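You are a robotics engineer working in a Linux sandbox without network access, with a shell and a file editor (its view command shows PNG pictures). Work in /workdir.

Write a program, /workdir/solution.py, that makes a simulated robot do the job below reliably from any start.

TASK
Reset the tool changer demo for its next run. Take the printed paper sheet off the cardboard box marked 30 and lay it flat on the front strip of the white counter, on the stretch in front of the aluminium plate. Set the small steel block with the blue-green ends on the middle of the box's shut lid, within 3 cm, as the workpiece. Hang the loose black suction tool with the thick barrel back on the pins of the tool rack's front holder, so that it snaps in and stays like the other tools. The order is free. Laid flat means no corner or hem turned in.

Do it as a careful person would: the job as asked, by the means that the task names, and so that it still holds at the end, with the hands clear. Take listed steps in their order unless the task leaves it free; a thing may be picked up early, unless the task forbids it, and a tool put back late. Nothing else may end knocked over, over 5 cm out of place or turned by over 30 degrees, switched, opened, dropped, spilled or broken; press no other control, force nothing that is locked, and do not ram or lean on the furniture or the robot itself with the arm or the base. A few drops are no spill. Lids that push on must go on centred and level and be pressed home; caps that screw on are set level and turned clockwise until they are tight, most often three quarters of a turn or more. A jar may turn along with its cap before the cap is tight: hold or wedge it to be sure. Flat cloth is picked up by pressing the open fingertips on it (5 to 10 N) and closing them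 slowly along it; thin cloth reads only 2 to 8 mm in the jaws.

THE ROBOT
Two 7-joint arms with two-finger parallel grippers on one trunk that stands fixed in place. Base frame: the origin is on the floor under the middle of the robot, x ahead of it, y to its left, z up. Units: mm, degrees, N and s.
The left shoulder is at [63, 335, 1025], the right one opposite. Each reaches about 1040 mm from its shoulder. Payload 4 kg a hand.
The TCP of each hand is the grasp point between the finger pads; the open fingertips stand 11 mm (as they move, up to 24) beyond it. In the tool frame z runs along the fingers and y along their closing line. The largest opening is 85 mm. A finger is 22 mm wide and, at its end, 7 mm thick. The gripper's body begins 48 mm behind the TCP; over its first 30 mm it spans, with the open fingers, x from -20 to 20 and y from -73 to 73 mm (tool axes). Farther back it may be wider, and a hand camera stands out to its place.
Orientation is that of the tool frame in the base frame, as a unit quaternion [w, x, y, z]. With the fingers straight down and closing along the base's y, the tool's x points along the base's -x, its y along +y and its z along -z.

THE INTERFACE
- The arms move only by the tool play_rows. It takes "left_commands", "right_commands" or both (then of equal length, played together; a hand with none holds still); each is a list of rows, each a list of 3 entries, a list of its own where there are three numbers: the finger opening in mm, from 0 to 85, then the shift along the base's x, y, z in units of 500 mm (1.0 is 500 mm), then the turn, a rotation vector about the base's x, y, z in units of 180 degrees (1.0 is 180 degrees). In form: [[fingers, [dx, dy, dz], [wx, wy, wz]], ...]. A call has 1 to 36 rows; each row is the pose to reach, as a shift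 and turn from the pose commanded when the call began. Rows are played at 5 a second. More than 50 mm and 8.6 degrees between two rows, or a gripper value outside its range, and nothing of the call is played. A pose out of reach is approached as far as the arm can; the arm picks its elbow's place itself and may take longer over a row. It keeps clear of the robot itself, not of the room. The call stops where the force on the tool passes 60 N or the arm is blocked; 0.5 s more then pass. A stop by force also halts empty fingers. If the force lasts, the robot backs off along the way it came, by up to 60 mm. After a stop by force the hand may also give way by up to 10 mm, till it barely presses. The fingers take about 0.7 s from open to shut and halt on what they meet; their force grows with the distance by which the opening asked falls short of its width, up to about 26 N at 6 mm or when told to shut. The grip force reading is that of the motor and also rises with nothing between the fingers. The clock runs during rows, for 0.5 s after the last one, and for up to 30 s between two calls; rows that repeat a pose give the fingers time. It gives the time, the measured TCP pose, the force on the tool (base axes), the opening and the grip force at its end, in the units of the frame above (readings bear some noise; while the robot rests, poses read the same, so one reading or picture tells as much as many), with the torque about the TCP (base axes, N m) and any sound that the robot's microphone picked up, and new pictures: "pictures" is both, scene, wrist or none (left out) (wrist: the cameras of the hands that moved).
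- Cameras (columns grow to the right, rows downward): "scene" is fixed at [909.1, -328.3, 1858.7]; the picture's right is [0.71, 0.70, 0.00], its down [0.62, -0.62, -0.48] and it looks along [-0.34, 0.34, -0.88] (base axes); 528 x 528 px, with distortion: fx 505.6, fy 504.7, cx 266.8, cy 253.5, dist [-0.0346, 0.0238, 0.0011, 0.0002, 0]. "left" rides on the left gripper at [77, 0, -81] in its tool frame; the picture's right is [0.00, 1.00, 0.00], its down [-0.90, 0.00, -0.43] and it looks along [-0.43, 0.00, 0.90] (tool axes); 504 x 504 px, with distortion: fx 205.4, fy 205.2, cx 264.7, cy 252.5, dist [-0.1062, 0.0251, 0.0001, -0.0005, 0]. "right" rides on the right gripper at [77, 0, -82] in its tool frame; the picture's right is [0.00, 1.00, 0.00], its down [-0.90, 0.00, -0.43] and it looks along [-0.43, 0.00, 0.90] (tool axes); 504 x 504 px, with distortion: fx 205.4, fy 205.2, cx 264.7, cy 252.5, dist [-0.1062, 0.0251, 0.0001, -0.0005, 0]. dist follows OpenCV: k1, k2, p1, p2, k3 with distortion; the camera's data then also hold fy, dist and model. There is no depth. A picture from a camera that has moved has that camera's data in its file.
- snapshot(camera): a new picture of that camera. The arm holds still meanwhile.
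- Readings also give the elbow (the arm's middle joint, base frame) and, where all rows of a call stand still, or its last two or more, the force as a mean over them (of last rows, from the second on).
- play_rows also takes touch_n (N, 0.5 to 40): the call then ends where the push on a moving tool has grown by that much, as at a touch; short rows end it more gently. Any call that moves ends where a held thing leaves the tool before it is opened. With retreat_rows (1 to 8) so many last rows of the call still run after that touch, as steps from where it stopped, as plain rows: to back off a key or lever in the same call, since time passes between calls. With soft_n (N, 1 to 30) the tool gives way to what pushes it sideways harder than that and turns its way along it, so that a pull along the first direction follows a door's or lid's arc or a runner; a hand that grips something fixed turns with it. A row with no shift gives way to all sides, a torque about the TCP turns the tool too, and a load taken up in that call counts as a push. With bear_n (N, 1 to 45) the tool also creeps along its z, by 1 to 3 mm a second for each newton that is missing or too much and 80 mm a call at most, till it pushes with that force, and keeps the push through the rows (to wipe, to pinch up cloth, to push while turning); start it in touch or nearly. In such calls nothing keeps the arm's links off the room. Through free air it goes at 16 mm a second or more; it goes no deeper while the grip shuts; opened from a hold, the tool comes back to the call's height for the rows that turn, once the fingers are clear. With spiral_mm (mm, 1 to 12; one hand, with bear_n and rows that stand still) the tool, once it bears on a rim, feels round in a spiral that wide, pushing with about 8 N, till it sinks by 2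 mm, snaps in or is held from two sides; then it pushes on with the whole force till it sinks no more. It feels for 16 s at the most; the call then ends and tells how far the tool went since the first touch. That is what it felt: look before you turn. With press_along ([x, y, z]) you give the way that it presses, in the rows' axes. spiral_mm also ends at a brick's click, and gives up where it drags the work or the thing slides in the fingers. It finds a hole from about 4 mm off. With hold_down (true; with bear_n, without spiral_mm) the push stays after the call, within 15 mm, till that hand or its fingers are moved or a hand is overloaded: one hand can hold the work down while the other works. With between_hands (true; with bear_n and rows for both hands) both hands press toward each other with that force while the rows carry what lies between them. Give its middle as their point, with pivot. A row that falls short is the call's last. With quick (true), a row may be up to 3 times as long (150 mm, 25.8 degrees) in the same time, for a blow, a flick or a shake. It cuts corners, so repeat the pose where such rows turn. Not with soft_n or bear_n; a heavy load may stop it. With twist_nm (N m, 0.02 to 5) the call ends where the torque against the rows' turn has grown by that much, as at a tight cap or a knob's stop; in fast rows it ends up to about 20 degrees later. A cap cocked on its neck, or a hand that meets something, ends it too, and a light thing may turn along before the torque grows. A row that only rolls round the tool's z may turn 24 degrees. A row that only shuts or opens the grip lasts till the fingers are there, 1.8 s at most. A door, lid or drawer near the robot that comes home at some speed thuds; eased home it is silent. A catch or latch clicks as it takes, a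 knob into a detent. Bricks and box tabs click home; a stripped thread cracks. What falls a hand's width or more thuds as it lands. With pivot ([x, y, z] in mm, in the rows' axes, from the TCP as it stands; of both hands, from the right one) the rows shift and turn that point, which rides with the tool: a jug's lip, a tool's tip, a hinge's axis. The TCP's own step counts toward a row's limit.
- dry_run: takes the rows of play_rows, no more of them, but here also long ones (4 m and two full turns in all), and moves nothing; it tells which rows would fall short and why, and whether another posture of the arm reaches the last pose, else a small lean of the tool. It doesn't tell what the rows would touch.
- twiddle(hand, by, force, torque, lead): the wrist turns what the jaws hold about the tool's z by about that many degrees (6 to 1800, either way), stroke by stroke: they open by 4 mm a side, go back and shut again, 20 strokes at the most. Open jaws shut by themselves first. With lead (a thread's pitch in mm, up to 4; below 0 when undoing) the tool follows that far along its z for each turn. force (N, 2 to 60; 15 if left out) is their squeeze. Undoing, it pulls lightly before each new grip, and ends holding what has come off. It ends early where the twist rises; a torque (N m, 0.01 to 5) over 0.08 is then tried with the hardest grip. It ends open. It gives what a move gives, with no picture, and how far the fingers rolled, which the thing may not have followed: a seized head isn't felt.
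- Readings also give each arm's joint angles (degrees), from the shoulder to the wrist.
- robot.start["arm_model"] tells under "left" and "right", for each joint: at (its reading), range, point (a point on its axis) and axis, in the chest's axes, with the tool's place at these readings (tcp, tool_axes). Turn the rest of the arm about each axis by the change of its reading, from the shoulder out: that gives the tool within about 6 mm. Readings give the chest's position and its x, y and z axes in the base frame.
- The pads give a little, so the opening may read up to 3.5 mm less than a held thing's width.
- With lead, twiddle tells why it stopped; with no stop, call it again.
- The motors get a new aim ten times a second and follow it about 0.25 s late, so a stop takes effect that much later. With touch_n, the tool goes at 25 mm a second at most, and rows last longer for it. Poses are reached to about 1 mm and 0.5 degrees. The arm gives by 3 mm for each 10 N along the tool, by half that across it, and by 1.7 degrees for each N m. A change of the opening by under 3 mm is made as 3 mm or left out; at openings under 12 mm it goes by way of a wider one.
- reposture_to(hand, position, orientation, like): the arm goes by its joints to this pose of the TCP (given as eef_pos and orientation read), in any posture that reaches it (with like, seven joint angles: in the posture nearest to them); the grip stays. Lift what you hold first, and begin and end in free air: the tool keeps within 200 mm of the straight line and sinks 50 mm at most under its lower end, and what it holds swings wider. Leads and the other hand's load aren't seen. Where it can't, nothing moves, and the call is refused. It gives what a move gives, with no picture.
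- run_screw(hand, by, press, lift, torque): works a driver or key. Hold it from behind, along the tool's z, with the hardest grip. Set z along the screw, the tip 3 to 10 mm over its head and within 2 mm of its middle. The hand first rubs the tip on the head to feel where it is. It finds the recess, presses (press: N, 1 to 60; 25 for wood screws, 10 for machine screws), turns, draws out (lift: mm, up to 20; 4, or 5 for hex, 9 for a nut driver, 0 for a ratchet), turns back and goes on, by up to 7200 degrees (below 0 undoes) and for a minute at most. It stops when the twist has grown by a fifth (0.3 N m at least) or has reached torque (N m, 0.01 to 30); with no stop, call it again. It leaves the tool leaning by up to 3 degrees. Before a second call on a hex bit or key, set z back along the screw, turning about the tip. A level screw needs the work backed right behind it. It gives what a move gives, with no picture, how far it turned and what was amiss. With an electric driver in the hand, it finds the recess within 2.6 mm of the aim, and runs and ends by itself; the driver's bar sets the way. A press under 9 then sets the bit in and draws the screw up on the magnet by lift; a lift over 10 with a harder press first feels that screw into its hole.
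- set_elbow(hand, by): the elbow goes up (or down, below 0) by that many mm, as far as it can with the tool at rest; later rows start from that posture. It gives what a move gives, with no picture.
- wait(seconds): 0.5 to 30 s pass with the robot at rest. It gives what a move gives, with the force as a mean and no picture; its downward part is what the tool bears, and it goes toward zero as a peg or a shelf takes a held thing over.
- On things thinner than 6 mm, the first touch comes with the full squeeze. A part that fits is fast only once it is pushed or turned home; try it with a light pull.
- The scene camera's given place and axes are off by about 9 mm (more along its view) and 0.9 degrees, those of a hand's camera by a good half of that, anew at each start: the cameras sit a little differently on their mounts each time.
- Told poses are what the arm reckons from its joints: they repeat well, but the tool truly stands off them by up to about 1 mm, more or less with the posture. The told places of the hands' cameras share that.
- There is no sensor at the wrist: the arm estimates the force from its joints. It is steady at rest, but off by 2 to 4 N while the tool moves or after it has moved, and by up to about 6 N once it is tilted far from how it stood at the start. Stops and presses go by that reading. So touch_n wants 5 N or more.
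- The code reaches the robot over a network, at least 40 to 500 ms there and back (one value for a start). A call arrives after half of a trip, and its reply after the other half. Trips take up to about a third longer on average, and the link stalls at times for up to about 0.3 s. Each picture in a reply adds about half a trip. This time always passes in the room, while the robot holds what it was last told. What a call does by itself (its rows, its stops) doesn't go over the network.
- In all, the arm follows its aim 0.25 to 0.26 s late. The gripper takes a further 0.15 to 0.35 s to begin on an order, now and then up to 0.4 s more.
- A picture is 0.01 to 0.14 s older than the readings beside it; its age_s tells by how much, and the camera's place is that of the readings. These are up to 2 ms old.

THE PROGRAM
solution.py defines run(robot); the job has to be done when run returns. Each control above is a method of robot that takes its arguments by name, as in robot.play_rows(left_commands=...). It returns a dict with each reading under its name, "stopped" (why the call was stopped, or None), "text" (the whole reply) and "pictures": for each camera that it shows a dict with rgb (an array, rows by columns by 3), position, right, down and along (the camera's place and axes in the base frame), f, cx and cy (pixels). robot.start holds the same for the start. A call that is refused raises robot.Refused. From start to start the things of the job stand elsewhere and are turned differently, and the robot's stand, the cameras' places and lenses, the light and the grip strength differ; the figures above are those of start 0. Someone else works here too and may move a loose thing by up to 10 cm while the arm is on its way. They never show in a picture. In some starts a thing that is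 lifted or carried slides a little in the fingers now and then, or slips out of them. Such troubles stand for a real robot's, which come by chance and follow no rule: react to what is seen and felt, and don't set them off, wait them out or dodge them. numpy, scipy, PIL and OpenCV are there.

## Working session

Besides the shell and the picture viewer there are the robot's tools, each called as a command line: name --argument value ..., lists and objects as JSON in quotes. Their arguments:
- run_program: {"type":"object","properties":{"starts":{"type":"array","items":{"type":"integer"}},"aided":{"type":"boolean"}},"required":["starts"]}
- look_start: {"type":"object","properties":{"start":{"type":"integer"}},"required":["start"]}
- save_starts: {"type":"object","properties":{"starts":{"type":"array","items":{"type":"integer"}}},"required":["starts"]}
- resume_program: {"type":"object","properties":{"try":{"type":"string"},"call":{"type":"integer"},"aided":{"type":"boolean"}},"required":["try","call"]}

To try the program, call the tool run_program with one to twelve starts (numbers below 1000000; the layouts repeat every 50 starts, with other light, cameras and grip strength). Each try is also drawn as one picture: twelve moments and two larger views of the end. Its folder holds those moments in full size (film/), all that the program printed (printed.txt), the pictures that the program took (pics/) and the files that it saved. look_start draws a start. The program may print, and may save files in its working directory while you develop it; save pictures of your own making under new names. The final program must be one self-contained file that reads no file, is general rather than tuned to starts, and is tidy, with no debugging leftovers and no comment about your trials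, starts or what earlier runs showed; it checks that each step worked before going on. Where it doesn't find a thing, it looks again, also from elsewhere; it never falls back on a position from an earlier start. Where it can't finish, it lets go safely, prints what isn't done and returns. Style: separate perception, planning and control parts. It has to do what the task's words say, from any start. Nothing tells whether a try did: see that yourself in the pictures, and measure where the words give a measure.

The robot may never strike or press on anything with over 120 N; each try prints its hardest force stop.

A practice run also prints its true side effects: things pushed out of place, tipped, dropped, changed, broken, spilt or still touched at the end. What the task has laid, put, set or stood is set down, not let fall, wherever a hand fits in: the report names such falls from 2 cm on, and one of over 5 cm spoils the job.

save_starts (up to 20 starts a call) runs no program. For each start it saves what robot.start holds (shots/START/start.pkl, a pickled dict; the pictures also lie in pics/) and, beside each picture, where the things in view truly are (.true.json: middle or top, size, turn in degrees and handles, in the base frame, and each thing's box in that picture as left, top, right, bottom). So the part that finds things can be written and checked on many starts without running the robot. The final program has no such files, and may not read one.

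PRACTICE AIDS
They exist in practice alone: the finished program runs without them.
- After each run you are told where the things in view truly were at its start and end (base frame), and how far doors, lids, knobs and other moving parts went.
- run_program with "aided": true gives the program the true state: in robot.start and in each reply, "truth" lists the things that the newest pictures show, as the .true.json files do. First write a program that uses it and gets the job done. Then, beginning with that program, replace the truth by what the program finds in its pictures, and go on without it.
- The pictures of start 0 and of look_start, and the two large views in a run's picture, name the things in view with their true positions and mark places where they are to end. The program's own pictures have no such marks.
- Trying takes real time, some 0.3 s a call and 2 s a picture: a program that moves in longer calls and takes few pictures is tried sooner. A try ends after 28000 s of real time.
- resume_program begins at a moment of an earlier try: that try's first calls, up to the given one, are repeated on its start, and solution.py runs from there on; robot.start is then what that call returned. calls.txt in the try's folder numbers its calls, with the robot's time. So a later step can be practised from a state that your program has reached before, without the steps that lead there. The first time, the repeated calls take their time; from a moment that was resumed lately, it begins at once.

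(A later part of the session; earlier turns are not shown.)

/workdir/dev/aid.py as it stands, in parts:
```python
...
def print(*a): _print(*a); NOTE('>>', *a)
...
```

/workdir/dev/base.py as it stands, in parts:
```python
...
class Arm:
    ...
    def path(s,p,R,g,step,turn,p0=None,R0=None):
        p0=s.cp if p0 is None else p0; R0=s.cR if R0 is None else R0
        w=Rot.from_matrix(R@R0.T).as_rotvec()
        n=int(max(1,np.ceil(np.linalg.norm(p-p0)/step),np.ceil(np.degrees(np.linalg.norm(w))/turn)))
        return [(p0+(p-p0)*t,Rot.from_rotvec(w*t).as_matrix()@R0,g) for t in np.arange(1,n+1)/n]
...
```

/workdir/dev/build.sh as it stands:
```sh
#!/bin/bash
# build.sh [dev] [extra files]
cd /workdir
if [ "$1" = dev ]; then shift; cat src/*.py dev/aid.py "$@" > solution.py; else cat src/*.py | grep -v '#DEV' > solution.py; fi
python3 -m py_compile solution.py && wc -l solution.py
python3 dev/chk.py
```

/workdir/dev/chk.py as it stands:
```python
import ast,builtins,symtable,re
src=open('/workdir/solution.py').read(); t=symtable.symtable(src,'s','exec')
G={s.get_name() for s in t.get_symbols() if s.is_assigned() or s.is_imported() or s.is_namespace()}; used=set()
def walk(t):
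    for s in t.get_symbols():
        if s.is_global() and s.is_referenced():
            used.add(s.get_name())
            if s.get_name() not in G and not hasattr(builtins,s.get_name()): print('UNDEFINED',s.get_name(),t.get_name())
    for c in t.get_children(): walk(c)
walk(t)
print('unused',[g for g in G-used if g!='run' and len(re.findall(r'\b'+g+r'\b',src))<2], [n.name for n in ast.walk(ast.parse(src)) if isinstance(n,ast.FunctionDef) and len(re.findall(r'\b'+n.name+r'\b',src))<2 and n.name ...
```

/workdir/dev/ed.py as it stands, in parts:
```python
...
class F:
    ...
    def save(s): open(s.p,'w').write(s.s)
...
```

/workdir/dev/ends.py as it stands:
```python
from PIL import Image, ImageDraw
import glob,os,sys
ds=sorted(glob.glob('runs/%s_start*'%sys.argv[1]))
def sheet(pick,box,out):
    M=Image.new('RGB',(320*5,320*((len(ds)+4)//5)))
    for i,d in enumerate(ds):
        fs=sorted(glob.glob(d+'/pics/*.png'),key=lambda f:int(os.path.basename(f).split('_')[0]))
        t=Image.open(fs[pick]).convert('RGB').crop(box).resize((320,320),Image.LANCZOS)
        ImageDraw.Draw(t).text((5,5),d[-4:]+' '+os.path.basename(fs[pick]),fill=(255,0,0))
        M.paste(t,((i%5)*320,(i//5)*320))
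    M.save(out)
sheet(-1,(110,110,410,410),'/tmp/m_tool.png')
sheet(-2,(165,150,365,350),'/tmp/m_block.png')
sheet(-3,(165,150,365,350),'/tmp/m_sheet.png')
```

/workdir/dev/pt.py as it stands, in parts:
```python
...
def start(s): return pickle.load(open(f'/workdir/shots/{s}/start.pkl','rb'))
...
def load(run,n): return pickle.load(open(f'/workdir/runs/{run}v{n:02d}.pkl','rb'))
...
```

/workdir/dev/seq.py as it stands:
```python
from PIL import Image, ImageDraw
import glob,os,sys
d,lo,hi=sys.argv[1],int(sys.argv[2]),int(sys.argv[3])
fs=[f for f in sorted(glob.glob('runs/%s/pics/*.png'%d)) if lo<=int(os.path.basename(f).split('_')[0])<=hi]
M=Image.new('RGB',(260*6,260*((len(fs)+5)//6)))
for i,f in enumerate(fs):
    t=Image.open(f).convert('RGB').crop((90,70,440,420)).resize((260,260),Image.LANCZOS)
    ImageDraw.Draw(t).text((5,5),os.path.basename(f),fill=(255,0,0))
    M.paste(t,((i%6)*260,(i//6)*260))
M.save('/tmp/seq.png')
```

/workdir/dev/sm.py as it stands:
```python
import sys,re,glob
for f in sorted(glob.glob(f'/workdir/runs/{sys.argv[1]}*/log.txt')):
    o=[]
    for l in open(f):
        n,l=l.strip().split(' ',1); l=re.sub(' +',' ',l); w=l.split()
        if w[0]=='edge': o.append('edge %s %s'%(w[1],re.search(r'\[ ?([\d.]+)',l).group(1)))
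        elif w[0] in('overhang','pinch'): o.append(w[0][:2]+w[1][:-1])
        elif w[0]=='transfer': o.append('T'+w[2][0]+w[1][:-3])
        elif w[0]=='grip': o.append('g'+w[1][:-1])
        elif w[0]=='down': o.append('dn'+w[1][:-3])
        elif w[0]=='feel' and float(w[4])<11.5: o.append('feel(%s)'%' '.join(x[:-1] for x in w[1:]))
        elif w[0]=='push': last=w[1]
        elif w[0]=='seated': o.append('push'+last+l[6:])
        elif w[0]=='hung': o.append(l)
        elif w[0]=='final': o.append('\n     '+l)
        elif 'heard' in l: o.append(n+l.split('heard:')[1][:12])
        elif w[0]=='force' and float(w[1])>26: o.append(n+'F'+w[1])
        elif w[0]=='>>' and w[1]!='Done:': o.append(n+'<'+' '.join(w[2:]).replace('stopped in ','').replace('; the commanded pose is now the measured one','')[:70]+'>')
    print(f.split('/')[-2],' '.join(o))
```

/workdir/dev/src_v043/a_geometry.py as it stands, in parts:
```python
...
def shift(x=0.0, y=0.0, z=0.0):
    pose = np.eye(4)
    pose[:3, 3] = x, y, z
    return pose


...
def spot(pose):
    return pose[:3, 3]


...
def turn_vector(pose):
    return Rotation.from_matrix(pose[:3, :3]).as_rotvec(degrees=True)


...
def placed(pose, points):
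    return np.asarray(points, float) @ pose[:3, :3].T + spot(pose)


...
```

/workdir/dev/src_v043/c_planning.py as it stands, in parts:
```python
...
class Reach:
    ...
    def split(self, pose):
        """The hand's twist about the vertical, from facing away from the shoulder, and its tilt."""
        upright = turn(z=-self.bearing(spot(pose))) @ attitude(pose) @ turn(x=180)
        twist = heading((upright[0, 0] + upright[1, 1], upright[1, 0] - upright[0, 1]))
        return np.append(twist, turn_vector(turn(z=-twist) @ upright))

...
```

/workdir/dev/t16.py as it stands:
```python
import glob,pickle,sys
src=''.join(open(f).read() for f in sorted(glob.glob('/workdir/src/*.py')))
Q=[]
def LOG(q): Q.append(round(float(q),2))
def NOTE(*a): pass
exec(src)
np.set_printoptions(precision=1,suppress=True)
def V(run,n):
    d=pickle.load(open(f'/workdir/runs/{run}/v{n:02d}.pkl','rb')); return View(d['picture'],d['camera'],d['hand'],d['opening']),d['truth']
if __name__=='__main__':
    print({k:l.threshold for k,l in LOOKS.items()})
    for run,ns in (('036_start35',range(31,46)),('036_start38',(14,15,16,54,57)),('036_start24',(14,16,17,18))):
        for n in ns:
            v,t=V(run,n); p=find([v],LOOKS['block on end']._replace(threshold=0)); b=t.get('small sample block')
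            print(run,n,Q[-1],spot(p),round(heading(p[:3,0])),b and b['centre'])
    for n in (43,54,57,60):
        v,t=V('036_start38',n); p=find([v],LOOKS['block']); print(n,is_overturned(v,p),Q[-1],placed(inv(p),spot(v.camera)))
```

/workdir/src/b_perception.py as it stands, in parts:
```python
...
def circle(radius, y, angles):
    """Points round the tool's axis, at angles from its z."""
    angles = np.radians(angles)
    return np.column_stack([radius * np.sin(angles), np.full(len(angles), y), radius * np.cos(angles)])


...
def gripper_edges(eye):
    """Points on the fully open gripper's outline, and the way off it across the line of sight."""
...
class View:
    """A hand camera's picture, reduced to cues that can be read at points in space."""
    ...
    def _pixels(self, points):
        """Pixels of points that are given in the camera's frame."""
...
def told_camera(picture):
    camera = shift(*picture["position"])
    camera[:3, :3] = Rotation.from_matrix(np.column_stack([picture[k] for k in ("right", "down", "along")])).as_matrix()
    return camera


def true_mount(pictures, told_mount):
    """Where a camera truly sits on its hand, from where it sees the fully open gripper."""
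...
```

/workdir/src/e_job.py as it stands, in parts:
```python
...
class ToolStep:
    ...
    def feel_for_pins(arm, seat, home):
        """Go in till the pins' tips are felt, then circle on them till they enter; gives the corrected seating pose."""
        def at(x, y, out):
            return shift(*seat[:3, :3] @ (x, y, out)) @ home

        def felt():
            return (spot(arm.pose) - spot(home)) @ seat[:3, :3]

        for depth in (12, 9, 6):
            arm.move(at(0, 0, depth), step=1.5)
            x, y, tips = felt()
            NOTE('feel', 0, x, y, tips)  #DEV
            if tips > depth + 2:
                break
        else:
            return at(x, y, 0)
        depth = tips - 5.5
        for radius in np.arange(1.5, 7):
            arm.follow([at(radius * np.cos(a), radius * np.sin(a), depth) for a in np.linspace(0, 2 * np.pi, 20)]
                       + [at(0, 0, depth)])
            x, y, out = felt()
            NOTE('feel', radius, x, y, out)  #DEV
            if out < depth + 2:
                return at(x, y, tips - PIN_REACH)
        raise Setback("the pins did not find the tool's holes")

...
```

```bash
cd /workdir && dev/build.sh && python3 dev/sm.py 046 | cut -c1-900
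```

```text
1478 solution.py
unused [] ['run']
046_start3014 edge 0.91 369.3 Tl121 g46.4 dn849 ov-2.0 ov31.3 pi1.3 Tl7 g46.7 [122]<row 6 (left hand): the held thing left the tool.> Tr20 g49.9 dn849 Tr12 g46.7 [180]<row 8 (right hand): the held thing left the tool.> Tr12 g46.7 dn923 Tr-8 g47.2 dn877 g46.7 feel(5.5 -0.7 2.8 11.2) [290] snap push12 [-0.9 4.6 4.9 0.2 0.9 0. ] hung [-1.9 2. 1.2 0.9 0.7 -0.4] hung [-1.7 2. 1. 1. 1. -0.1] 
     final [11. -4. 0.] 852.00 1.00 [-2. 4. 9.] 0 [ -3. -52. -2.] 45
046_start3033 edge 0.81 469.6 ov-2.0 ov32.5 pi1.2 Tl12 g46.8 dn918 Tr0 g48.0 dn876 g46.8 feel(2.5 -0.3 0.3 11.0) [175]F27.06 [176] snap [176]F27.77 push22 [-0.5 -0. 2. -0.3 0.7 0.5] hung [-1.4 2. 1.4 0.6 0.4 -0.3] hung [-1.3 1.7 1.4 0.8 0.3 -0.3] 
     final [12. 3. 0.] 852.00 1.00 [2. 1. 9.] 0 [ -3. -52. -2.] 45
046_start4002 edge 0.91 469.1 ov-2.0 ov28.5 pi1.6 Tr22 g46.8 dn918 Tr-4 g47.1 dn875 g47.1 feel(2.5 0.1 0.5 10.1) [184] snap push18 [-0.4 0.9 2.4 0.1 1.1 0.1] hung [-1.1 2. 1.6 0.5 0.5 -0.3] hung [-1.2 2. 1.6 0.9 0.8 -0.6] 
     final [11. 0. 0.] 853.00 1.00 [1. 0. 9.] 0 [ -3. -52. -2.] 45
046_start4013 edge 0.91 424.2 ov-2.0 ov31.2 pi1.2 Tr15 g46.7 dn922 Tr-8 g48.4 dn877 Tr-6 g47.6 dn878 g47.6 [206] snap [206]F29.37 push22 [-1.2 -2.3 3.1 1.9 0.6 2.4] hung [-2. 2.2 2.2 1.2 -0.5 3.1] hung [-2.3 1.9 2.1 1.6 -0.6 3. ] 
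     final [17. 6. 0.] 852.00 1.00 [ 1. -1. 9.] 0 [ -1. -52. -2.] 45
```

```bash
cd /workdir && sed -i 's/np.arange(1.5, 7)/np.arange(1.5, 8)/' src/e_job.py && dev/build.sh && awk 'length>120{print FILENAME": "FNR": "length}' solution.py; grep -nE "NOTE|CHECK|LOG\(|VEC|truth|#DEV" solution.py; cp solution.py dev/solution_v047.py; rm -rf dev/src_v047; cp -r src dev/src_v047
```

```text
1478 solution.py
unused [] ['run']
```

run_program --starts '[4018,4019,4020,4021,4022,4023,4024,4025,4026,4027,4028,4029]'

```text
start 4018: the program ran to its end; ended at 399 s after 211 calls; force stops 0; side effects: none; picture: runs/047_start4018/film.png
truly, at the start (base frame, mm): printed paper sheet middle [795.0, 95.0, 918.0], its own corners [[741.0, 177.0, 918.0], [742.0, 13.0, 920.0], [849.0, 13.0, 918.0], [848.0, 178.0, 919.0]], 100% lying open; counter front strip top [555.0, 120.0, 850.0], turned -90.0 degrees; small sample block middle [648.0, -290.0, 859.0], turned 3.0 degrees; box top top [796.0, 95.0, 918.0], turned -90.0 degrees; front tool holder middle [823.0, -90.0, 1028.0], turned 87.0 degrees
truly, at the end (base frame, mm): printed paper sheet middle [567.0, 48.0, 850.0], its own corners [[513.0, 130.0, 850.0], [514.0, -34.0, 852.0], [620.0, -34.0, 850.0], [620.0, 131.0, 851.0]], 100% lying open; counter front strip top [555.0, 120.0, 850.0], turned -90.0 degrees; small sample block middle [796.0, 97.0, 927.0], turned 0.0 degrees; box top top [795.0, 95.0, 918.0], turned -90.0 degrees; front tool holder middle [823.0, -90.0, 1028.0], turned 87.0 degrees; demo flyer middle [535.0, -680.0, 850.0], its own corners [[450.0, -777.0, 850.0], [597.0, -792.0, 850.0], [619.0, -583.0, 850.0], [472.0, -568.0, 850.0]], 100% lying open
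truly, parts that move: white cardboard box lid turns from 0 (shut) to 165 (open) degrees: -0 at the start, -0 to -0 on the way, -0 at the end; grey laptop ctrl key slides from 0 (shut) to 2 (open) mm: -0 at the start, -0 to -0 on the way, -0 at the end; grey laptop caps key slides from 0 (shut) to 2 (open) mm: -0 at the start, -0 to -0 on the way, -0 at the end; grey laptop grave key slides from 0 (shut) to 2 (open) mm: -0 at the start, -0 to -0 on the way, -0 at the end; dark laptop right key slides from 0 (shut) to 2 (open) mm: -0 at the start, -0 to -0 on the way, -0 at the end; dark laptop down key slides from 0 (shut) to 2 (open) mm: -0 at the start, -0 to -0 on the way, -0 at the end; dark laptop end key slides from 0 (shut) to 2 (open) mm: -0 at the start, -0 to -0 on the way, -0 at the end; dark laptop up key slides from 0 (shut) to 2 (open) mm: -0 at the start, -0 to -0 on the way, -0 at the end
Done: the sheet is laid flat on the counter's front strip
Done: the block is set on the middle of the box's lid
Done: the suction tool is snapped onto the rack's front holder

start 4019: the program ran to its end; ended at 479 s after 240 calls; force stops 0; side effects: none; picture: runs/047_start4019/film.png
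truly, at the start (base frame, mm): printed paper sheet middle [795.0, 95.0, 918.0], its own corners [[741.0, 177.0, 918.0], [742.0, 13.0, 920.0], [849.0, 13.0, 918.0], [848.0, 178.0, 919.0]], 100% lying open; counter front strip top [555.0, 120.0, 850.0], turned -90.0 degrees; small sample block middle [566.0, -65.0, 859.0], turned 53.0 degrees; box top top [796.0, 95.0, 918.0], turned -90.0 degrees; front tool holder middle [823.0, -90.0, 1028.0], turned 87.0 degrees
truly, at the end (base frame, mm): printed paper sheet middle [568.0, 49.0, 850.0], its own corners [[515.0, 131.0, 851.0], [515.0, -34.0, 853.0], [622.0, -34.0, 850.0], [622.0, 131.0, 851.0]], 100% lying open; counter front strip top [555.0, 120.0, 850.0], turned -90.0 degrees; small sample block middle [793.0, 95.0, 927.0], turned 0.0 degrees; box top top [795.0, 95.0, 918.0], turned -90.0 degrees; front tool holder middle [823.0, -90.0, 1028.0], turned 87.0 degrees; demo flyer middle [535.0, -680.0, 850.0], its own corners [[450.0, -777.0, 850.0], [597.0, -792.0, 850.0], [619.0, -583.0, 850.0], [472.0, -568.0, 850.0]], 100% lying open
truly, parts that move: white cardboard box lid turns from 0 (shut) to 165 (open) degrees: -0 at the start, -0 to -0 on the way, -0 at the end; grey laptop ctrl key slides from 0 (shut) to 2 (open) mm: -0 at the start, -0 to -0 on the way, -0 at the end; grey laptop caps key slides from 0 (shut) to 2 (open) mm: -0 at the start, -0 to -0 on the way, -0 at the end; dark laptop right key slides from 0 (shut) to 2 (open) mm: -0 at the start, -0 to -0 on the way, -0 at the end; dark laptop down key slides from 0 (shut) to 2 (open) mm: -0 at the start, -0 to -0 on the way, -0 at the end; dark laptop end key slides from 0 (shut) to 2 (open) mm: -0 at the start, -0 to -0 on the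 way, -0 at the end; dark laptop up key slides from 0 (shut) to 2 (open) mm: -0 at the start, -0 to -0 on the way, -0 at the end; dark laptop left key slides from 0 (shut) to 2 (open) mm: -0 at the start, -0 to -0 on the way, -0 at the end
Done: the sheet is laid flat on the counter's front strip
Done: the block is set on the middle of the box's lid
Done: the suction tool is snapped onto the rack's front holder

start 4020: the program ran to its end; ended at 463 s after 251 calls; force stops 0; side effects: none; picture: runs/047_start4020/film.png
truly, at the start (base frame, mm): printed paper sheet middle [845.0, 145.0, 918.0], its own corners [[791.0, 228.0, 918.0], [792.0, 63.0, 920.0], [899.0, 63.0, 918.0], [898.0, 228.0, 919.0]], 100% lying open; counter front strip top [605.0, 170.0, 850.0], turned -90.0 degrees; small sample block middle [630.0, 131.0, 859.0], turned 153.0 degrees; box top top [846.0, 145.0, 918.0], turned -90.0 degrees; front tool holder middle [873.0, -40.0, 1028.0], turned 87.0 degrees
truly, at the end (base frame, mm): printed paper sheet middle [617.0, 100.0, 850.0], its own corners [[564.0, 182.0, 850.0], [563.0, 17.0, 852.0], [670.0, 17.0, 850.0], [671.0, 182.0, 851.0]], 100% lying open; counter front strip top [605.0, 170.0, 850.0], turned -90.0 degrees; small sample block middle [846.0, 145.0, 927.0], turned 180.0 degrees; box top top [845.0, 145.0, 918.0], turned -90.0 degrees; front tool holder middle [873.0, -40.0, 1028.0], turned 87.0 degrees; demo flyer middle [585.0, -630.0, 850.0], its own corners [[500.0, -727.0, 850.0], [648.0, -742.0, 850.0], [670.0, -533.0, 850.0], [522.0, -518.0, 850.0]], 100% lying open
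truly, parts that move: white cardboard box lid turns from 0 (shut) to 165 (open) degrees: -0 at the start, -0 to -0 on the way, -0 at the end; grey laptop ctrl key slides from 0 (shut) to 2 (open) mm: -0 at the start, -0 to -0 on the way, -0 at the end; grey laptop caps key slides from 0 (shut) to 2 (open) mm: -0 at the start, -0 to -0 on the way, -0 at the end; dark laptop right key slides from 0 (shut) to 2 (open) mm: -0 at the start, -0 to -0 on the way, -0 at the end; dark laptop down key slides from 0 (shut) to 2 (open) mm: -0 at the start, -0 to -0 on the way, -0 at the end; dark laptop end key slides from 0 (shut) to 2 (open) mm: -0 at the start, -0 to -0 on the way, -0 at the end; dark laptop up key slides from 0 (shut) to 2 (open) mm: -0 at the start, -0 to -0 on the way, -0 at the end; dark laptop left key slides from 0 (shut) to 2 (open) mm: -0 at the start, -0 to -0 on the way, -0 at the end
Setback: the block is not in the fingers.
Done: the sheet is laid flat on the counter's front strip
Done: the block is set on the middle of the box's lid
Done: the suction tool is snapped onto the rack's front holder

start 4021: the program ran to its end; ended at 488 s after 233 calls; force stops 0; side effects: none; picture: runs/047_start4021/film.png
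truly, at the start (base frame, mm): printed paper sheet middle [795.0, 95.0, 918.0], its own corners [[741.0, 177.0, 918.0], [742.0, 13.0, 920.0], [849.0, 13.0, 918.0], [848.0, 178.0, 919.0]], 100% lying open; counter front strip top [555.0, 120.0, 850.0], turned -90.0 degrees; small sample block middle [688.0, -385.0, 859.0], turned 137.0 degrees; box top top [796.0, 95.0, 918.0], turned -90.0 degrees; front tool holder middle [823.0, -90.0, 1028.0], turned 87.0 degrees
truly, at the end (base frame, mm): printed paper sheet middle [566.0, 49.0, 850.0], its own corners [[513.0, 132.0, 850.0], [512.0, -33.0, 853.0], [619.0, -34.0, 850.0], [620.0, 131.0, 851.0]], 100% lying open; counter front strip top [555.0, 120.0, 850.0], turned -90.0 degrees; small sample block middle [796.0, 95.0, 927.0], turned -180.0 degrees; box top top [795.0, 95.0, 918.0], turned -90.0 degrees; front tool holder middle [823.0, -90.0, 1028.0], turned 87.0 degrees; demo flyer middle [535.0, -680.0, 850.0], its own corners [[450.0, -777.0, 850.0], [597.0, -792.0, 850.0], [619.0, -583.0, 850.0], [472.0, -568.0, 850.0]], 100% lying open
truly, parts that move: white cardboard box lid turns from 0 (shut) to 165 (open) degrees: -0 at the start, -0 to -0 on the way, -0 at the end; grey laptop ctrl key slides from 0 (shut) to 2 (open) mm: -0 at the start, -0 to -0 on the way, -0 at the end; dark laptop right key slides from 0 (shut) to 2 (open) mm: -0 at the start, -0 to -0 on the way, -0 at the end; dark laptop end key slides from 0 (shut) to 2 (open) mm: -0 at the start, -0 to -0 on the way, -0 at the end; dark laptop down key slides from 0 (shut) to 2 (open) mm: -0 at the start, -0 to -0 on the way, -0 at the end; dark laptop up key slides from 0 (shut) to 2 (open) mm: -0 at the start, -0 to -0 on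 the way, -0 at the end; dark laptop left key slides from 0 (shut) to 2 (open) mm: -0 at the start, -0 to -0 on the way, -0 at the end; dark laptop shift key slides from 0 (shut) to 2 (open) mm: -0 at the start, -0 to -0 on the way, -0 at the end
Setback: stopped in row 6 (right hand): the held thing left the tool; the commanded pose is now the measured one.
Done: the sheet is laid flat on the counter's front strip
Done: the block is set on the middle of the box's lid
Done: the suction tool is snapped onto the rack's front holder

start 4022: the program ran to its end; ended at 552 s after 306 calls; force stops 0; side effects: none; picture: runs/047_start4022/film.png
truly, at the start (base frame, mm): printed paper sheet middle [745.0, 45.0, 918.0], its own corners [[691.0, 127.0, 918.0], [692.0, -37.0, 920.0], [799.0, -37.0, 918.0], [798.0, 128.0, 919.0]], 100% lying open; counter front strip top [505.0, 70.0, 850.0], turned -90.0 degrees; small sample block middle [577.0, -200.0, 859.0], turned 152.0 degrees; box top top [746.0, 45.0, 918.0], turned -90.0 degrees; front tool holder middle [773.0, -140.0, 1028.0], turned 87.0 degrees
truly, at the end (base frame, mm): printed paper sheet middle [517.0, 1.0, 850.0], its own corners [[463.0, 82.0, 850.0], [465.0, -82.0, 852.0], [572.0, -81.0, 850.0], [570.0, 84.0, 851.0]], 100% lying open; counter front strip top [505.0, 70.0, 850.0], turned -90.0 degrees; small sample block middle [746.0, 45.0, 927.0], turned 180.0 degrees; box top top [745.0, 45.0, 918.0], turned -90.0 degrees; front tool holder middle [773.0, -140.0, 1028.0], turned 87.0 degrees; suction tool middle [770.0, -192.0, 1026.0], turned 88.0 degrees; grey laptop network plug middle [695.0, -527.0, 862.0], turned 1.0 degrees
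truly, parts that move: white cardboard box lid turns from 0 (shut) to 165 (open) degrees: -0 at the start, -0 to -0 on the way, -0 at the end; grey laptop ctrl key slides from 0 (shut) to 2 (open) mm: -0 at the start, -0 to -0 on the way, -0 at the end; grey laptop caps key slides from 0 (shut) to 2 (open) mm: -0 at the start, -0 to -0 on the way, -0 at the end; dark laptop right key slides from 0 (shut) to 2 (open) mm: -0 at the start, -0 to -0 on the way, -0 at the end; dark laptop down key slides from 0 (shut) to 2 (open) mm: -0 at the start, -0 to -0 on the way, -0 at the end; dark laptop end key slides from 0 (shut) to 2 (open) mm: -0 at the start, -0 to -0 on the way, -0 at the end; dark laptop up key slides from 0 (shut) to 2 (open) mm: -0 at the start, -0 to -0 on the way, -0 at the end; dark laptop left key slides from 0 (shut) to 2 (open) mm: -0 at the start, -0 to -0 on the way, -0 at the end
Setback: the block is not in the fingers.
Setback: stopped in row 4 (right hand): the held thing left the tool; the commanded pose is now the measured one.
Setback: stopped in row 4 (left hand): the held thing left the tool; the commanded pose is now the measured one.
Setback: stopped in row 25 (right hand): the held thing left the tool; the commanded pose is now the measured one.
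Done: the sheet is laid flat on the counter's front strip
Done: the block is set on the middle of the box's lid
Done: the suction tool is snapped onto the rack's front holder

start 4023: the program ran to its end; ended at 442 s after 209 calls; force stops 0; side effects: none; picture: runs/047_start4023/film.png
truly, at the start (base frame, mm): printed paper sheet middle [795.0, 95.0, 918.0], its own corners [[741.0, 178.0, 918.0], [742.0, 13.0, 920.0], [849.0, 13.0, 918.0], [848.0, 178.0, 919.0]], 100% lying open; counter front strip top [555.0, 120.0, 850.0], turned -90.0 degrees; small sample block middle [561.0, -309.0, 859.0], turned -91.0 degrees; box top top [796.0, 95.0, 918.0], turned -90.0 degrees; front tool holder middle [823.0, -90.0, 1028.0], turned 87.0 degrees
truly, at the end (base frame, mm): printed paper sheet middle [566.0, 52.0, 850.0], its own corners [[512.0, 134.0, 850.0], [513.0, -31.0, 852.0], [620.0, -30.0, 850.0], [619.0, 135.0, 851.0]], 100% lying open; counter front strip top [555.0, 120.0, 850.0], turned -90.0 degrees; small sample block middle [795.0, 94.0, 927.0], turned 0.0 degrees; box top top [795.0, 95.0, 918.0], turned -90.0 degrees; front tool holder middle [823.0, -90.0, 1028.0], turned 87.0 degrees; demo flyer middle [535.0, -680.0, 850.0], its own corners [[450.0, -777.0, 850.0], [598.0, -792.0, 850.0], [620.0, -583.0, 850.0], [472.0, -568.0, 850.0]], 100% lying open
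truly, parts that move: white cardboard box lid turns from 0 (shut) to 165 (open) degrees: -0 at the start, -0 to -0 on the way, -0 at the end; grey laptop ctrl key slides from 0 (shut) to 2 (open) mm: -0 at the start, -0 to -0 on the way, -0 at the end; dark laptop right key slides from 0 (shut) to 2 (open) mm: -0 at the start, -0 to -0 on the way, -0 at the end; dark laptop down key slides from 0 (shut) to 2 (open) mm: -0 at the start, -0 to -0 on the way, -0 at the end; dark laptop end key slides from 0 (shut) to 2 (open) mm: -0 at the start, -0 to -0 on the way, -0 at the end; dark laptop up key slides from 0 (shut) to 2 (open) mm: -0 at the start, -0 to -0 on the way, -0 at the end; dark laptop left key slides from 0 (shut) to 2 (open) mm: -0 at the start, -0 to -0 on the way, -0 at the end; dark laptop pgdn key slides from 0 (shut) to 2 (open) mm: -0 at the start, -0 to -0 on the way, -0 at the end
Done: the sheet is laid flat on the counter's front strip
Done: the block is set on the middle of the box's lid
Done: the suction tool is snapped onto the rack's front holder

start 4024: the program ran to its end; ended at 465 s after 256 calls; force stops 0; side effects: none; picture: runs/047_start4024/film.png
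truly, at the start (base frame, mm): printed paper sheet middle [845.0, 95.0, 918.0], its own corners [[791.0, 177.0, 918.0], [792.0, 13.0, 920.0], [899.0, 13.0, 918.0], [898.0, 178.0, 919.0]], 100% lying open; counter front strip top [605.0, 120.0, 850.0], turned -90.0 degrees; small sample block middle [598.0, -361.0, 859.0], turned 117.0 degrees; box top top [846.0, 95.0, 918.0], turned -90.0 degrees; front tool holder middle [873.0, -90.0, 1028.0], turned 87.0 degrees
truly, at the end (base frame, mm): printed paper sheet middle [617.0, 51.0, 850.0], its own corners [[564.0, 134.0, 850.0], [563.0, -31.0, 852.0], [670.0, -32.0, 850.0], [671.0, 133.0, 851.0]], 100% lying open; counter front strip top [605.0, 120.0, 850.0], turned -90.0 degrees; small sample block middle [846.0, 95.0, 927.0], turned -180.0 degrees; box top top [845.0, 95.0, 918.0], turned -90.0 degrees; front tool holder middle [873.0, -90.0, 1028.0], turned 87.0 degrees
truly, parts that move: white cardboard box lid turns from 0 (shut) to 165 (open) degrees: -0 at the start, -0 to -0 on the way, -0 at the end; grey laptop ctrl key slides from 0 (shut) to 2 (open) mm: -0 at the start, -0 to -0 on the way, -0 at the end; grey laptop shift key slides from 0 (shut) to 2 (open) mm: -0 at the start, -0 to -0 on the way, -0 at the end; grey laptop caps key slides from 0 (shut) to 2 (open) mm: -0 at the start, -0 to -0 on the way, -0 at the end; dark laptop right key slides from 0 (shut) to 2 (open) mm: -0 at the start, -0 to -0 on the way, -0 at the end; dark laptop down key slides from 0 (shut) to 2 (open) mm: -0 at the start, -0 to -0 on the way, -0 at the end; dark laptop end key slides from 0 (shut) to 2 (open) mm: -0 at the start, -0 to -0 on the way, -0 at the end; dark laptop up key slides from 0 (shut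) to 2 (open) mm: -0 at the start, -0 to -0 on the way, -0 at the end
Setback: the block is not in the fingers.
Setback: stopped in row 16 (left hand): the held thing left the tool; the commanded pose is now the measured one.
Done: the sheet is laid flat on the counter's front strip
Done: the block is set on the middle of the box's lid
Done: the suction tool is snapped onto the rack's front holder

start 4025: the program ran to its end; ended at 375 s after 203 calls; force stops 0; side effects: none; picture: runs/047_start4025/film.png
truly, at the start (base frame, mm): printed paper sheet middle [795.0, 145.0, 918.0], its own corners [[741.0, 227.0, 918.0], [742.0, 63.0, 920.0], [849.0, 63.0, 918.0], [848.0, 228.0, 919.0]], 100% lying open; counter front strip top [555.0, 170.0, 850.0], turned -90.0 degrees; small sample block middle [466.0, -147.0, 859.0], turned -115.0 degrees; box top top [796.0, 145.0, 918.0], turned -90.0 degrees; front tool holder middle [823.0, -40.0, 1028.0], turned 87.0 degrees
truly, at the end (base frame, mm): printed paper sheet middle [566.0, 99.0, 850.0], its own corners [[511.0, 181.0, 850.0], [513.0, 16.0, 852.0], [620.0, 17.0, 850.0], [618.0, 182.0, 851.0]], 100% lying open; counter front strip top [555.0, 170.0, 850.0], turned -90.0 degrees; small sample block middle [796.0, 145.0, 927.0], turned 0.0 degrees; box top top [795.0, 145.0, 918.0], turned -90.0 degrees; front tool holder middle [823.0, -40.0, 1028.0], turned 87.0 degrees; demo flyer middle [535.0, -630.0, 850.0], its own corners [[450.0, -727.0, 850.0], [597.0, -742.0, 850.0], [619.0, -533.0, 850.0], [472.0, -518.0, 850.0]], 100% lying open
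truly, parts that move: white cardboard box lid turns from 0 (shut) to 165 (open) degrees: -0 at the start, -0 to -0 on the way, -0 at the end; grey laptop ctrl key slides from 0 (shut) to 2 (open) mm: -0 at the start, -0 to -0 on the way, -0 at the end; grey laptop shift key slides from 0 (shut) to 2 (open) mm: -0 at the start, -0 to -0 on the way, -0 at the end; grey laptop caps key slides from 0 (shut) to 2 (open) mm: -0 at the start, -0 to -0 on the way, -0 at the end; dark laptop right key slides from 0 (shut) to 2 (open) mm: -0 at the start, -0 to -0 on the way, -0 at the end; dark laptop down key slides from 0 (shut) to 2 (open) mm: -0 at the start, -0 to -0 on the way, -0 at the end; dark laptop end key slides from 0 (shut) to 2 (open) mm: -0 at the start, -0 to -0 on the way, -0 at the end; dark laptop up key slides from 0 (shut) to 2 (open) mm: -0 at the start, -0 to -0 on the way, -0 at the end
Done: the sheet is laid flat on the counter's front strip
Done: the block is set on the middle of the box's lid
Done: the suction tool is snapped onto the rack's front holder

start 4026: the program ran to its end; ended at 585 s after 290 calls; force stops 0; side effects: none; picture: runs/047_start4026/film.png
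truly, at the start (base frame, mm): printed paper sheet middle [845.0, 95.0, 918.0], its own corners [[791.0, 177.0, 918.0], [792.0, 13.0, 920.0], [899.0, 13.0, 918.0], [898.0, 178.0, 919.0]], 100% lying open; counter front strip top [605.0, 120.0, 850.0], turned -90.0 degrees; small sample block middle [599.0, -274.0, 859.0], turned 73.0 degrees; box top top [846.0, 95.0, 918.0], turned -90.0 degrees; front tool holder middle [873.0, -90.0, 1028.0], turned 87.0 degrees
truly, at the end (base frame, mm): printed paper sheet middle [615.0, 50.0, 850.0], its own corners [[562.0, 132.0, 851.0], [562.0, -32.0, 853.0], [669.0, -33.0, 850.0], [669.0, 132.0, 851.0]], 100% lying open; counter front strip top [605.0, 120.0, 850.0], turned -90.0 degrees; small sample block middle [857.0, 94.0, 927.0], turned 0.0 degrees; box top top [845.0, 95.0, 918.0], turned -90.0 degrees; front tool holder middle [873.0, -90.0, 1028.0], turned 87.0 degrees
truly, parts that move: grey laptop ctrl key slides from 0 (shut) to 2 (open) mm: -0 at the start, -0 to -0 on the way, -0 at the end; grey laptop fn key slides from 0 (shut) to 2 (open) mm: -0 at the start, -0 to -0 on the way, -0 at the end; grey laptop shift key slides from 0 (shut) to 2 (open) mm: -0 at the start, -0 to -0 on the way, -0 at the end; grey laptop menu key slides from 0 (shut) to 2 (open) mm: -0 at the start, -0 to -0 on the way, -0 at the end; grey laptop caps key slides from 0 (shut) to 2 (open) mm: -0 at the start, -0 to -0 on the way, -0 at the end; grey laptop Z key slides from 0 (shut) to 2 (open) mm: -0 at the start, -0 to -0 on the way, -0 at the end; grey laptop alt key slides from 0 (shut) to 2 (open) mm: -0 at the start, -0 to -0 on the way, -0 at the end; grey laptop tab key slides from 0 (shut) to 2 (open) mm: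 -0 at the start, -0 to -0 on the way, -0 at the end
Setback: the block is no longer where it was.
Done: the sheet is laid flat on the counter's front strip
Done: the block is set on the middle of the box's lid
Done: the suction tool is snapped onto the rack's front holder

start 4027: the program ran to its end; ended at 522 s after 252 calls; force stops 0; side effects: none; picture: runs/047_start4027/film.png
truly, at the start (base frame, mm): printed paper sheet middle [745.0, 45.0, 918.0], its own corners [[691.0, 127.0, 918.0], [692.0, -37.0, 920.0], [799.0, -37.0, 918.0], [798.0, 128.0, 919.0]], 100% lying open; counter front strip top [505.0, 70.0, 850.0], turned -90.0 degrees; small sample block middle [532.0, 106.0, 859.0], turned 179.0 degrees; box top top [746.0, 45.0, 918.0], turned -90.0 degrees; front tool holder middle [773.0, -140.0, 1028.0], turned 87.0 degrees
truly, at the end (base frame, mm): printed paper sheet middle [517.0, 1.0, 850.0], its own corners [[465.0, 84.0, 850.0], [462.0, -81.0, 852.0], [569.0, -83.0, 850.0], [572.0, 82.0, 851.0]], 100% lying open; counter front strip top [505.0, 70.0, 850.0], turned -90.0 degrees; small sample block middle [746.0, 45.0, 927.0], turned 180.0 degrees; box top top [745.0, 45.0, 918.0], turned -90.0 degrees; front tool holder middle [773.0, -140.0, 1028.0], turned 87.0 degrees; suction tool middle [770.0, -192.0, 1026.0], turned 88.0 degrees; grey laptop network plug middle [695.0, -527.0, 862.0], turned 1.0 degrees
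truly, parts that move: white cardboard box lid turns from 0 (shut) to 165 (open) degrees: -0 at the start, -0 to -0 on the way, -0 at the end; grey laptop ctrl key slides from 0 (shut) to 2 (open) mm: -0 at the start, -0 to -0 on the way, -0 at the end; grey laptop caps key slides from 0 (shut) to 2 (open) mm: -0 at the start, -0 to -0 on the way, -0 at the end; dark laptop right key slides from 0 (shut) to 2 (open) mm: -0 at the start, -0 to -0 on the way, -0 at the end; dark laptop down key slides from 0 (shut) to 2 (open) mm: -0 at the start, -0 to -0 on the way, -0 at the end; dark laptop end key slides from 0 (shut) to 2 (open) mm: -0 at the start, -0 to -0 on the way, -0 at the end; dark laptop up key slides from 0 (shut) to 2 (open) mm: -0 at the start, -0 to -0 on the way, -0 at the end; dark laptop left key slides from 0 (shut) to 2 (open) mm: -0 at the start, -0 to -0 on the way, -0 at the end
Setback: the block is not in the fingers.
Done: the sheet is laid flat on the counter's front strip
Done: the block is set on the middle of the box's lid
Done: the suction tool is snapped onto the rack's front holder

start 4028: the program ran to its end; ended at 413 s after 228 calls; force stops 0; side effects: none; picture: runs/047_start4028/film.png
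truly, at the start (base frame, mm): printed paper sheet middle [795.0, 145.0, 918.0], its own corners [[741.0, 228.0, 918.0], [742.0, 63.0, 920.0], [849.0, 63.0, 918.0], [848.0, 228.0, 919.0]], 100% lying open; counter front strip top [555.0, 170.0, 850.0], turned -90.0 degrees; small sample block middle [632.0, 173.0, 859.0], turned 98.0 degrees; box top top [796.0, 145.0, 918.0], turned -90.0 degrees; front tool holder middle [823.0, -40.0, 1028.0], turned 87.0 degrees
truly, at the end (base frame, mm): printed paper sheet middle [566.0, 100.0, 850.0], its own corners [[512.0, 183.0, 850.0], [512.0, 18.0, 852.0], [619.0, 18.0, 850.0], [619.0, 183.0, 851.0]], 100% lying open; counter front strip top [555.0, 170.0, 850.0], turned -90.0 degrees; small sample block middle [796.0, 145.0, 927.0], turned 0.0 degrees; box top top [795.0, 145.0, 918.0], turned -90.0 degrees; front tool holder middle [823.0, -40.0, 1028.0], turned 87.0 degrees; demo flyer middle [535.0, -630.0, 850.0], its own corners [[450.0, -727.0, 850.0], [598.0, -742.0, 850.0], [620.0, -533.0, 850.0], [472.0, -518.0, 850.0]], 100% lying open
truly, parts that move: white cardboard box lid turns from 0 (shut) to 165 (open) degrees: -0 at the start, -0 to -0 on the way, -0 at the end; grey laptop ctrl key slides from 0 (shut) to 2 (open) mm: -0 at the start, -0 to -0 on the way, -0 at the end; grey laptop caps key slides from 0 (shut) to 2 (open) mm: -0 at the start, -0 to -0 on the way, -0 at the end; dark laptop right key slides from 0 (shut) to 2 (open) mm: -0 at the start, -0 to -0 on the way, -0 at the end; dark laptop down key slides from 0 (shut) to 2 (open) mm: -0 at the start, -0 to -0 on the way, -0 at the end; dark laptop end key slides from 0 (shut) to 2 (open) mm: -0 at the start, -0 to -0 on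 the way, -0 at the end; dark laptop up key slides from 0 (shut) to 2 (open) mm: -0 at the start, -0 to -0 on the way, -0 at the end; dark laptop left key slides from 0 (shut) to 2 (open) mm: -0 at the start, -0 to -0 on the way, -0 at the end
Done: the sheet is laid flat on the counter's front strip
Done: the block is set on the middle of the box's lid
Done: the suction tool is snapped onto the rack's front holder

start 4029: the program ran to its end; ended at 429 s after 213 calls; force stops 0; side effects: none; picture: runs/047_start4029/film.png
truly, at the start (base frame, mm): printed paper sheet middle [745.0, 95.0, 918.0], its own corners [[691.0, 177.0, 918.0], [692.0, 13.0, 920.0], [799.0, 13.0, 918.0], [798.0, 178.0, 919.0]], 100% lying open; counter front strip top [505.0, 120.0, 850.0], turned -90.0 degrees; small sample block middle [561.0, -99.0, 859.0], turned -178.0 degrees; box top top [746.0, 95.0, 918.0], turned -90.0 degrees; front tool holder middle [773.0, -90.0, 1028.0], turned 87.0 degrees
truly, at the end (base frame, mm): printed paper sheet middle [516.0, 50.0, 850.0], its own corners [[463.0, 132.0, 850.0], [463.0, -33.0, 853.0], [570.0, -33.0, 850.0], [570.0, 132.0, 851.0]], 100% lying open; counter front strip top [505.0, 120.0, 850.0], turned -90.0 degrees; small sample block middle [745.0, 95.0, 927.0], turned -180.0 degrees; box top top [745.0, 95.0, 918.0], turned -90.0 degrees; front tool holder middle [773.0, -90.0, 1028.0], turned 87.0 degrees; grey laptop network plug middle [695.0, -477.0, 862.0], turned 1.0 degrees; demo flyer middle [485.0, -680.0, 850.0], its own corners [[400.0, -777.0, 850.0], [547.0, -792.0, 850.0], [569.0, -583.0, 850.0], [422.0, -568.0, 850.0]], 100% lying open; grey laptop ctrl key middle [722.0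, -512.0, 873.0], slid to -0.0 (shut 0.0, open 2.0)
truly, parts that move: white cardboard box lid turns from 0 (shut) to 165 (open) degrees: -0 at the start, -0 to -0 on the way, -0 at the end; grey laptop ctrl key slides from 0 (shut) to 2 (open) mm: -0 at the start, -0 to -0 on the way, -0 at the end; grey laptop caps key slides from 0 (shut) to 2 (open) mm: -0 at the start, -0 to -0 on the way, -0 at the end; dark laptop right key slides from 0 (shut) to 2 (open) mm: -0 at the start, -0 to -0 on the way, -0 at the end; dark laptop down key slides from 0 (shut) to 2 (open) mm: -0 at the start, -0 to -0 on the way, -0 at the end; dark laptop end key slides from 0 (shut) to 2 (open) mm: -0 at the start, -0 to -0 on the way, -0 at the end; dark laptop up key slides from 0 (shut) to 2 (open) mm: -0 at the start, -0 to -0 on the way, -0 at the end; dark laptop left key slides from 0 (shut) to 2 (open) mm: -0 at the start, -0 to -0 on the way, -0 at the end
Done: the sheet is laid flat on the counter's front strip
Done: the block is set on the middle of the box's lid
Done: the suction tool is snapped onto the rack's front holder
```

```bash
cd /workdir && python3 dev/ends.py 047 && python3 - <<'E'
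from PIL import Image
ims=[Image.open(f'/tmp/m_{k}.png') for k in ('tool','block','sheet')]
S=200
M=Image.new('RGB',(S*6,S*6))
for j,a in enumerate(ims):
    for i in range(12):
        t=a.crop(((i%5)*320,(i//5)*320,(i%5)*320+320,(i//5)*320+320)).resize((S,S),Image.LANCZOS)
        M.paste(t,((i%6)*S,(2*j+i//6)*S))
M.save('/tmp/m_all.png')
E
python3 dev/seq.py 047_start4026 92 215
```

```text
(no output)
```

View /tmp/m_all.png

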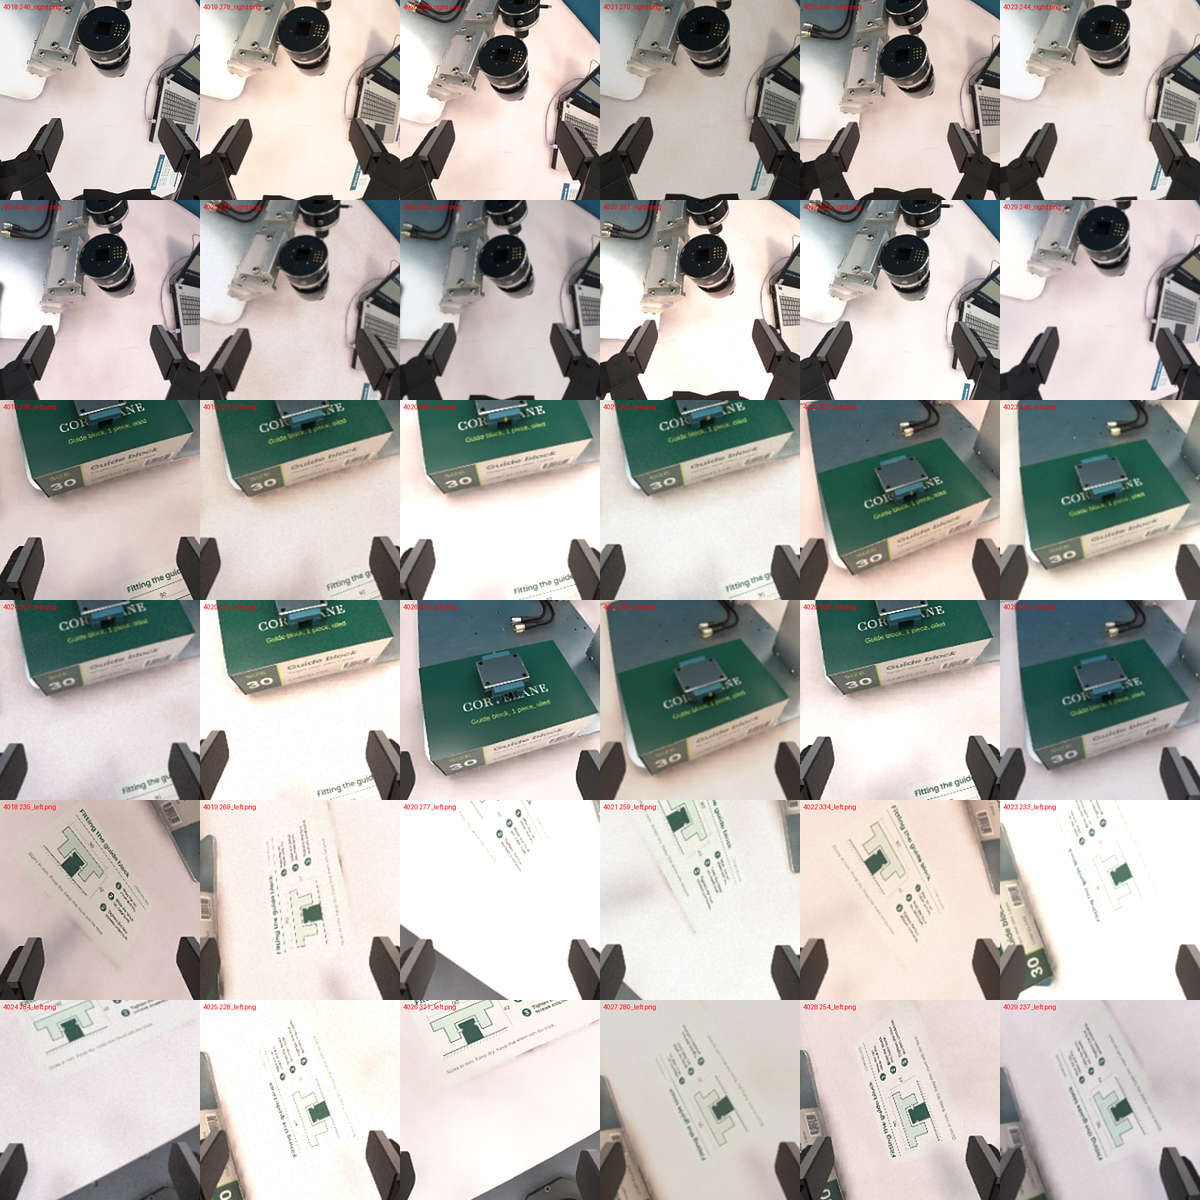

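View /tmp/seq.png

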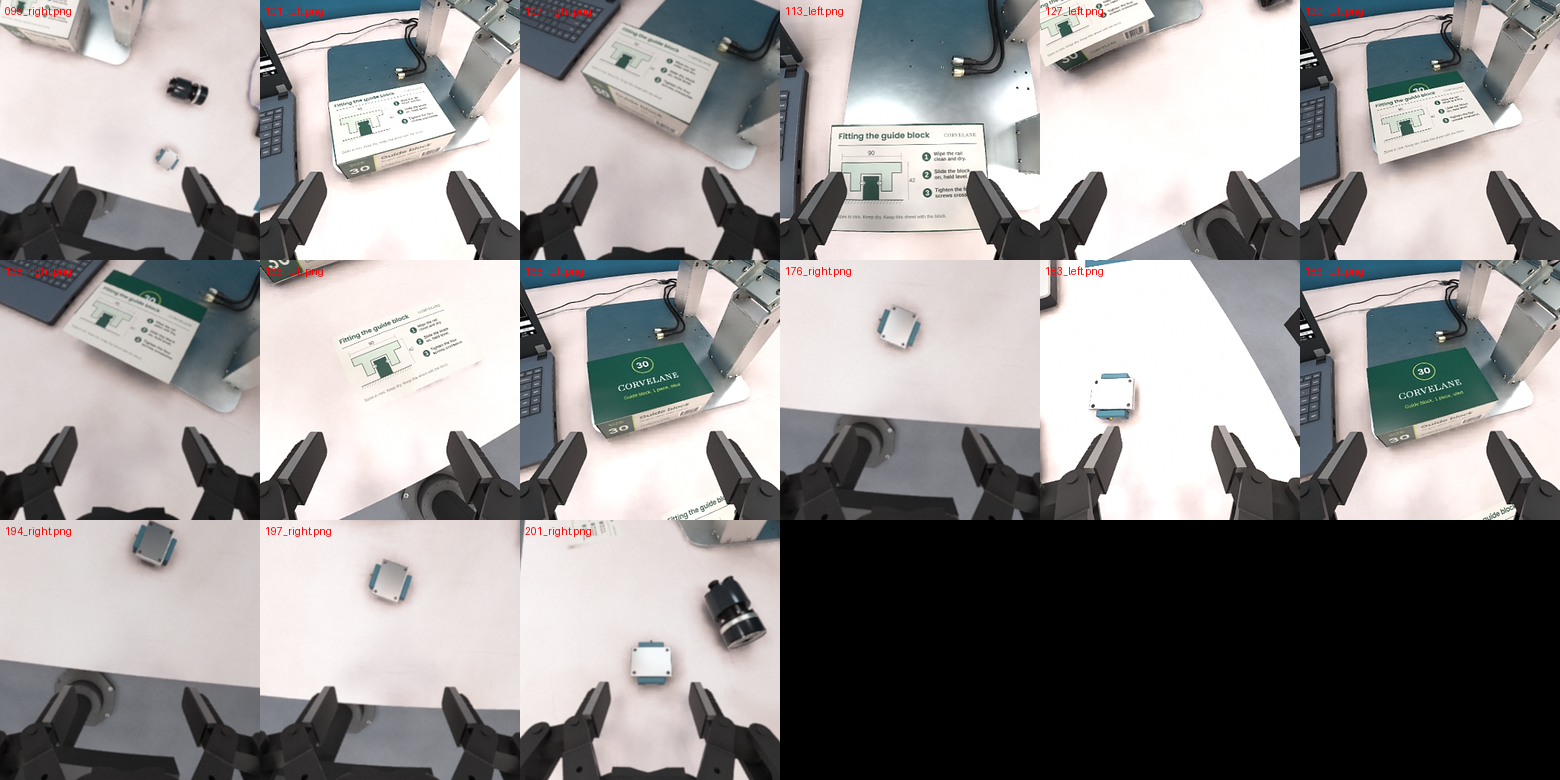

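```bash
cd /workdir && cat > dev/t20.py <<'E'
import sys; sys.path.insert(0,'/workdir/dev')
from t16 import *
import json,os
from PIL import Image
def P(f):
    p=json.load(open(f[:-4]+'.json')); p['rgb']=np.array(Image.open(f).convert('RGB')); return p
def told(side):
    s=pickle.load(open(sorted(glob.glob('/workdir/shots/*/start.pkl'))[0],'rb'))
    w,x,y,z=s[side+'_orientation']; h=shift(*s[side+'_eef_pos']); h[:3,:3]=Rotation.from_quat([x,y,z,w]).as_matrix()
    return inv(h)@told_camera(s['pictures'][side])
T={s:told(s) for s in ('left','right')}
def cal(run,side):
    fs=sorted(glob.glob(f'{run}/pics/*_{side}.png'),key=lambda f:int(os.path.basename(f).split('_')[0]))[:2]
    pics=[P(f) for f in fs]; Q.clear(); m=true_mount(pics,T[side]); d=inv(T[side])@m
    return pics,m,np.r_[spot(d),turn_vector(d)],list(Q)
def draw(p,m):
    v=View(p,m); pts,_=gripper_edges(spot(m)); px=v._pixels(placed(inv(m),pts))
    im=cv2.resize(p['rgb'][:,:,::-1],None,fx=1.5,fy=1.5,interpolation=cv2.INTER_CUBIC)
    for u in px: cv2.circle(im,tuple(int(round(a)) for a in (u+.5)*1.5-.5),1,(0,0,255),-1)
    return im[380:]
if __name__=='__main__':
    rows=[]
    for run in ('047_start4026','043_start4015'):
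        pics,m,d,q=cal('/workdir/runs/'+run,'left'); print(run,d,q); rows.append(np.hstack([draw(p,m) for p in pics]))
    cv2.imwrite('/tmp/a.png',np.vstack(rows))
E
python3 dev/t20.py
```

```text
047_start4026 [ 2.6 -1.5 13.3  0.2  0.1  0.4] [0.38, 0.07]
043_start4015 [ 4.1  4.4  7.3  4.1 -1.2  0.3] [0.41, -0.49]
```

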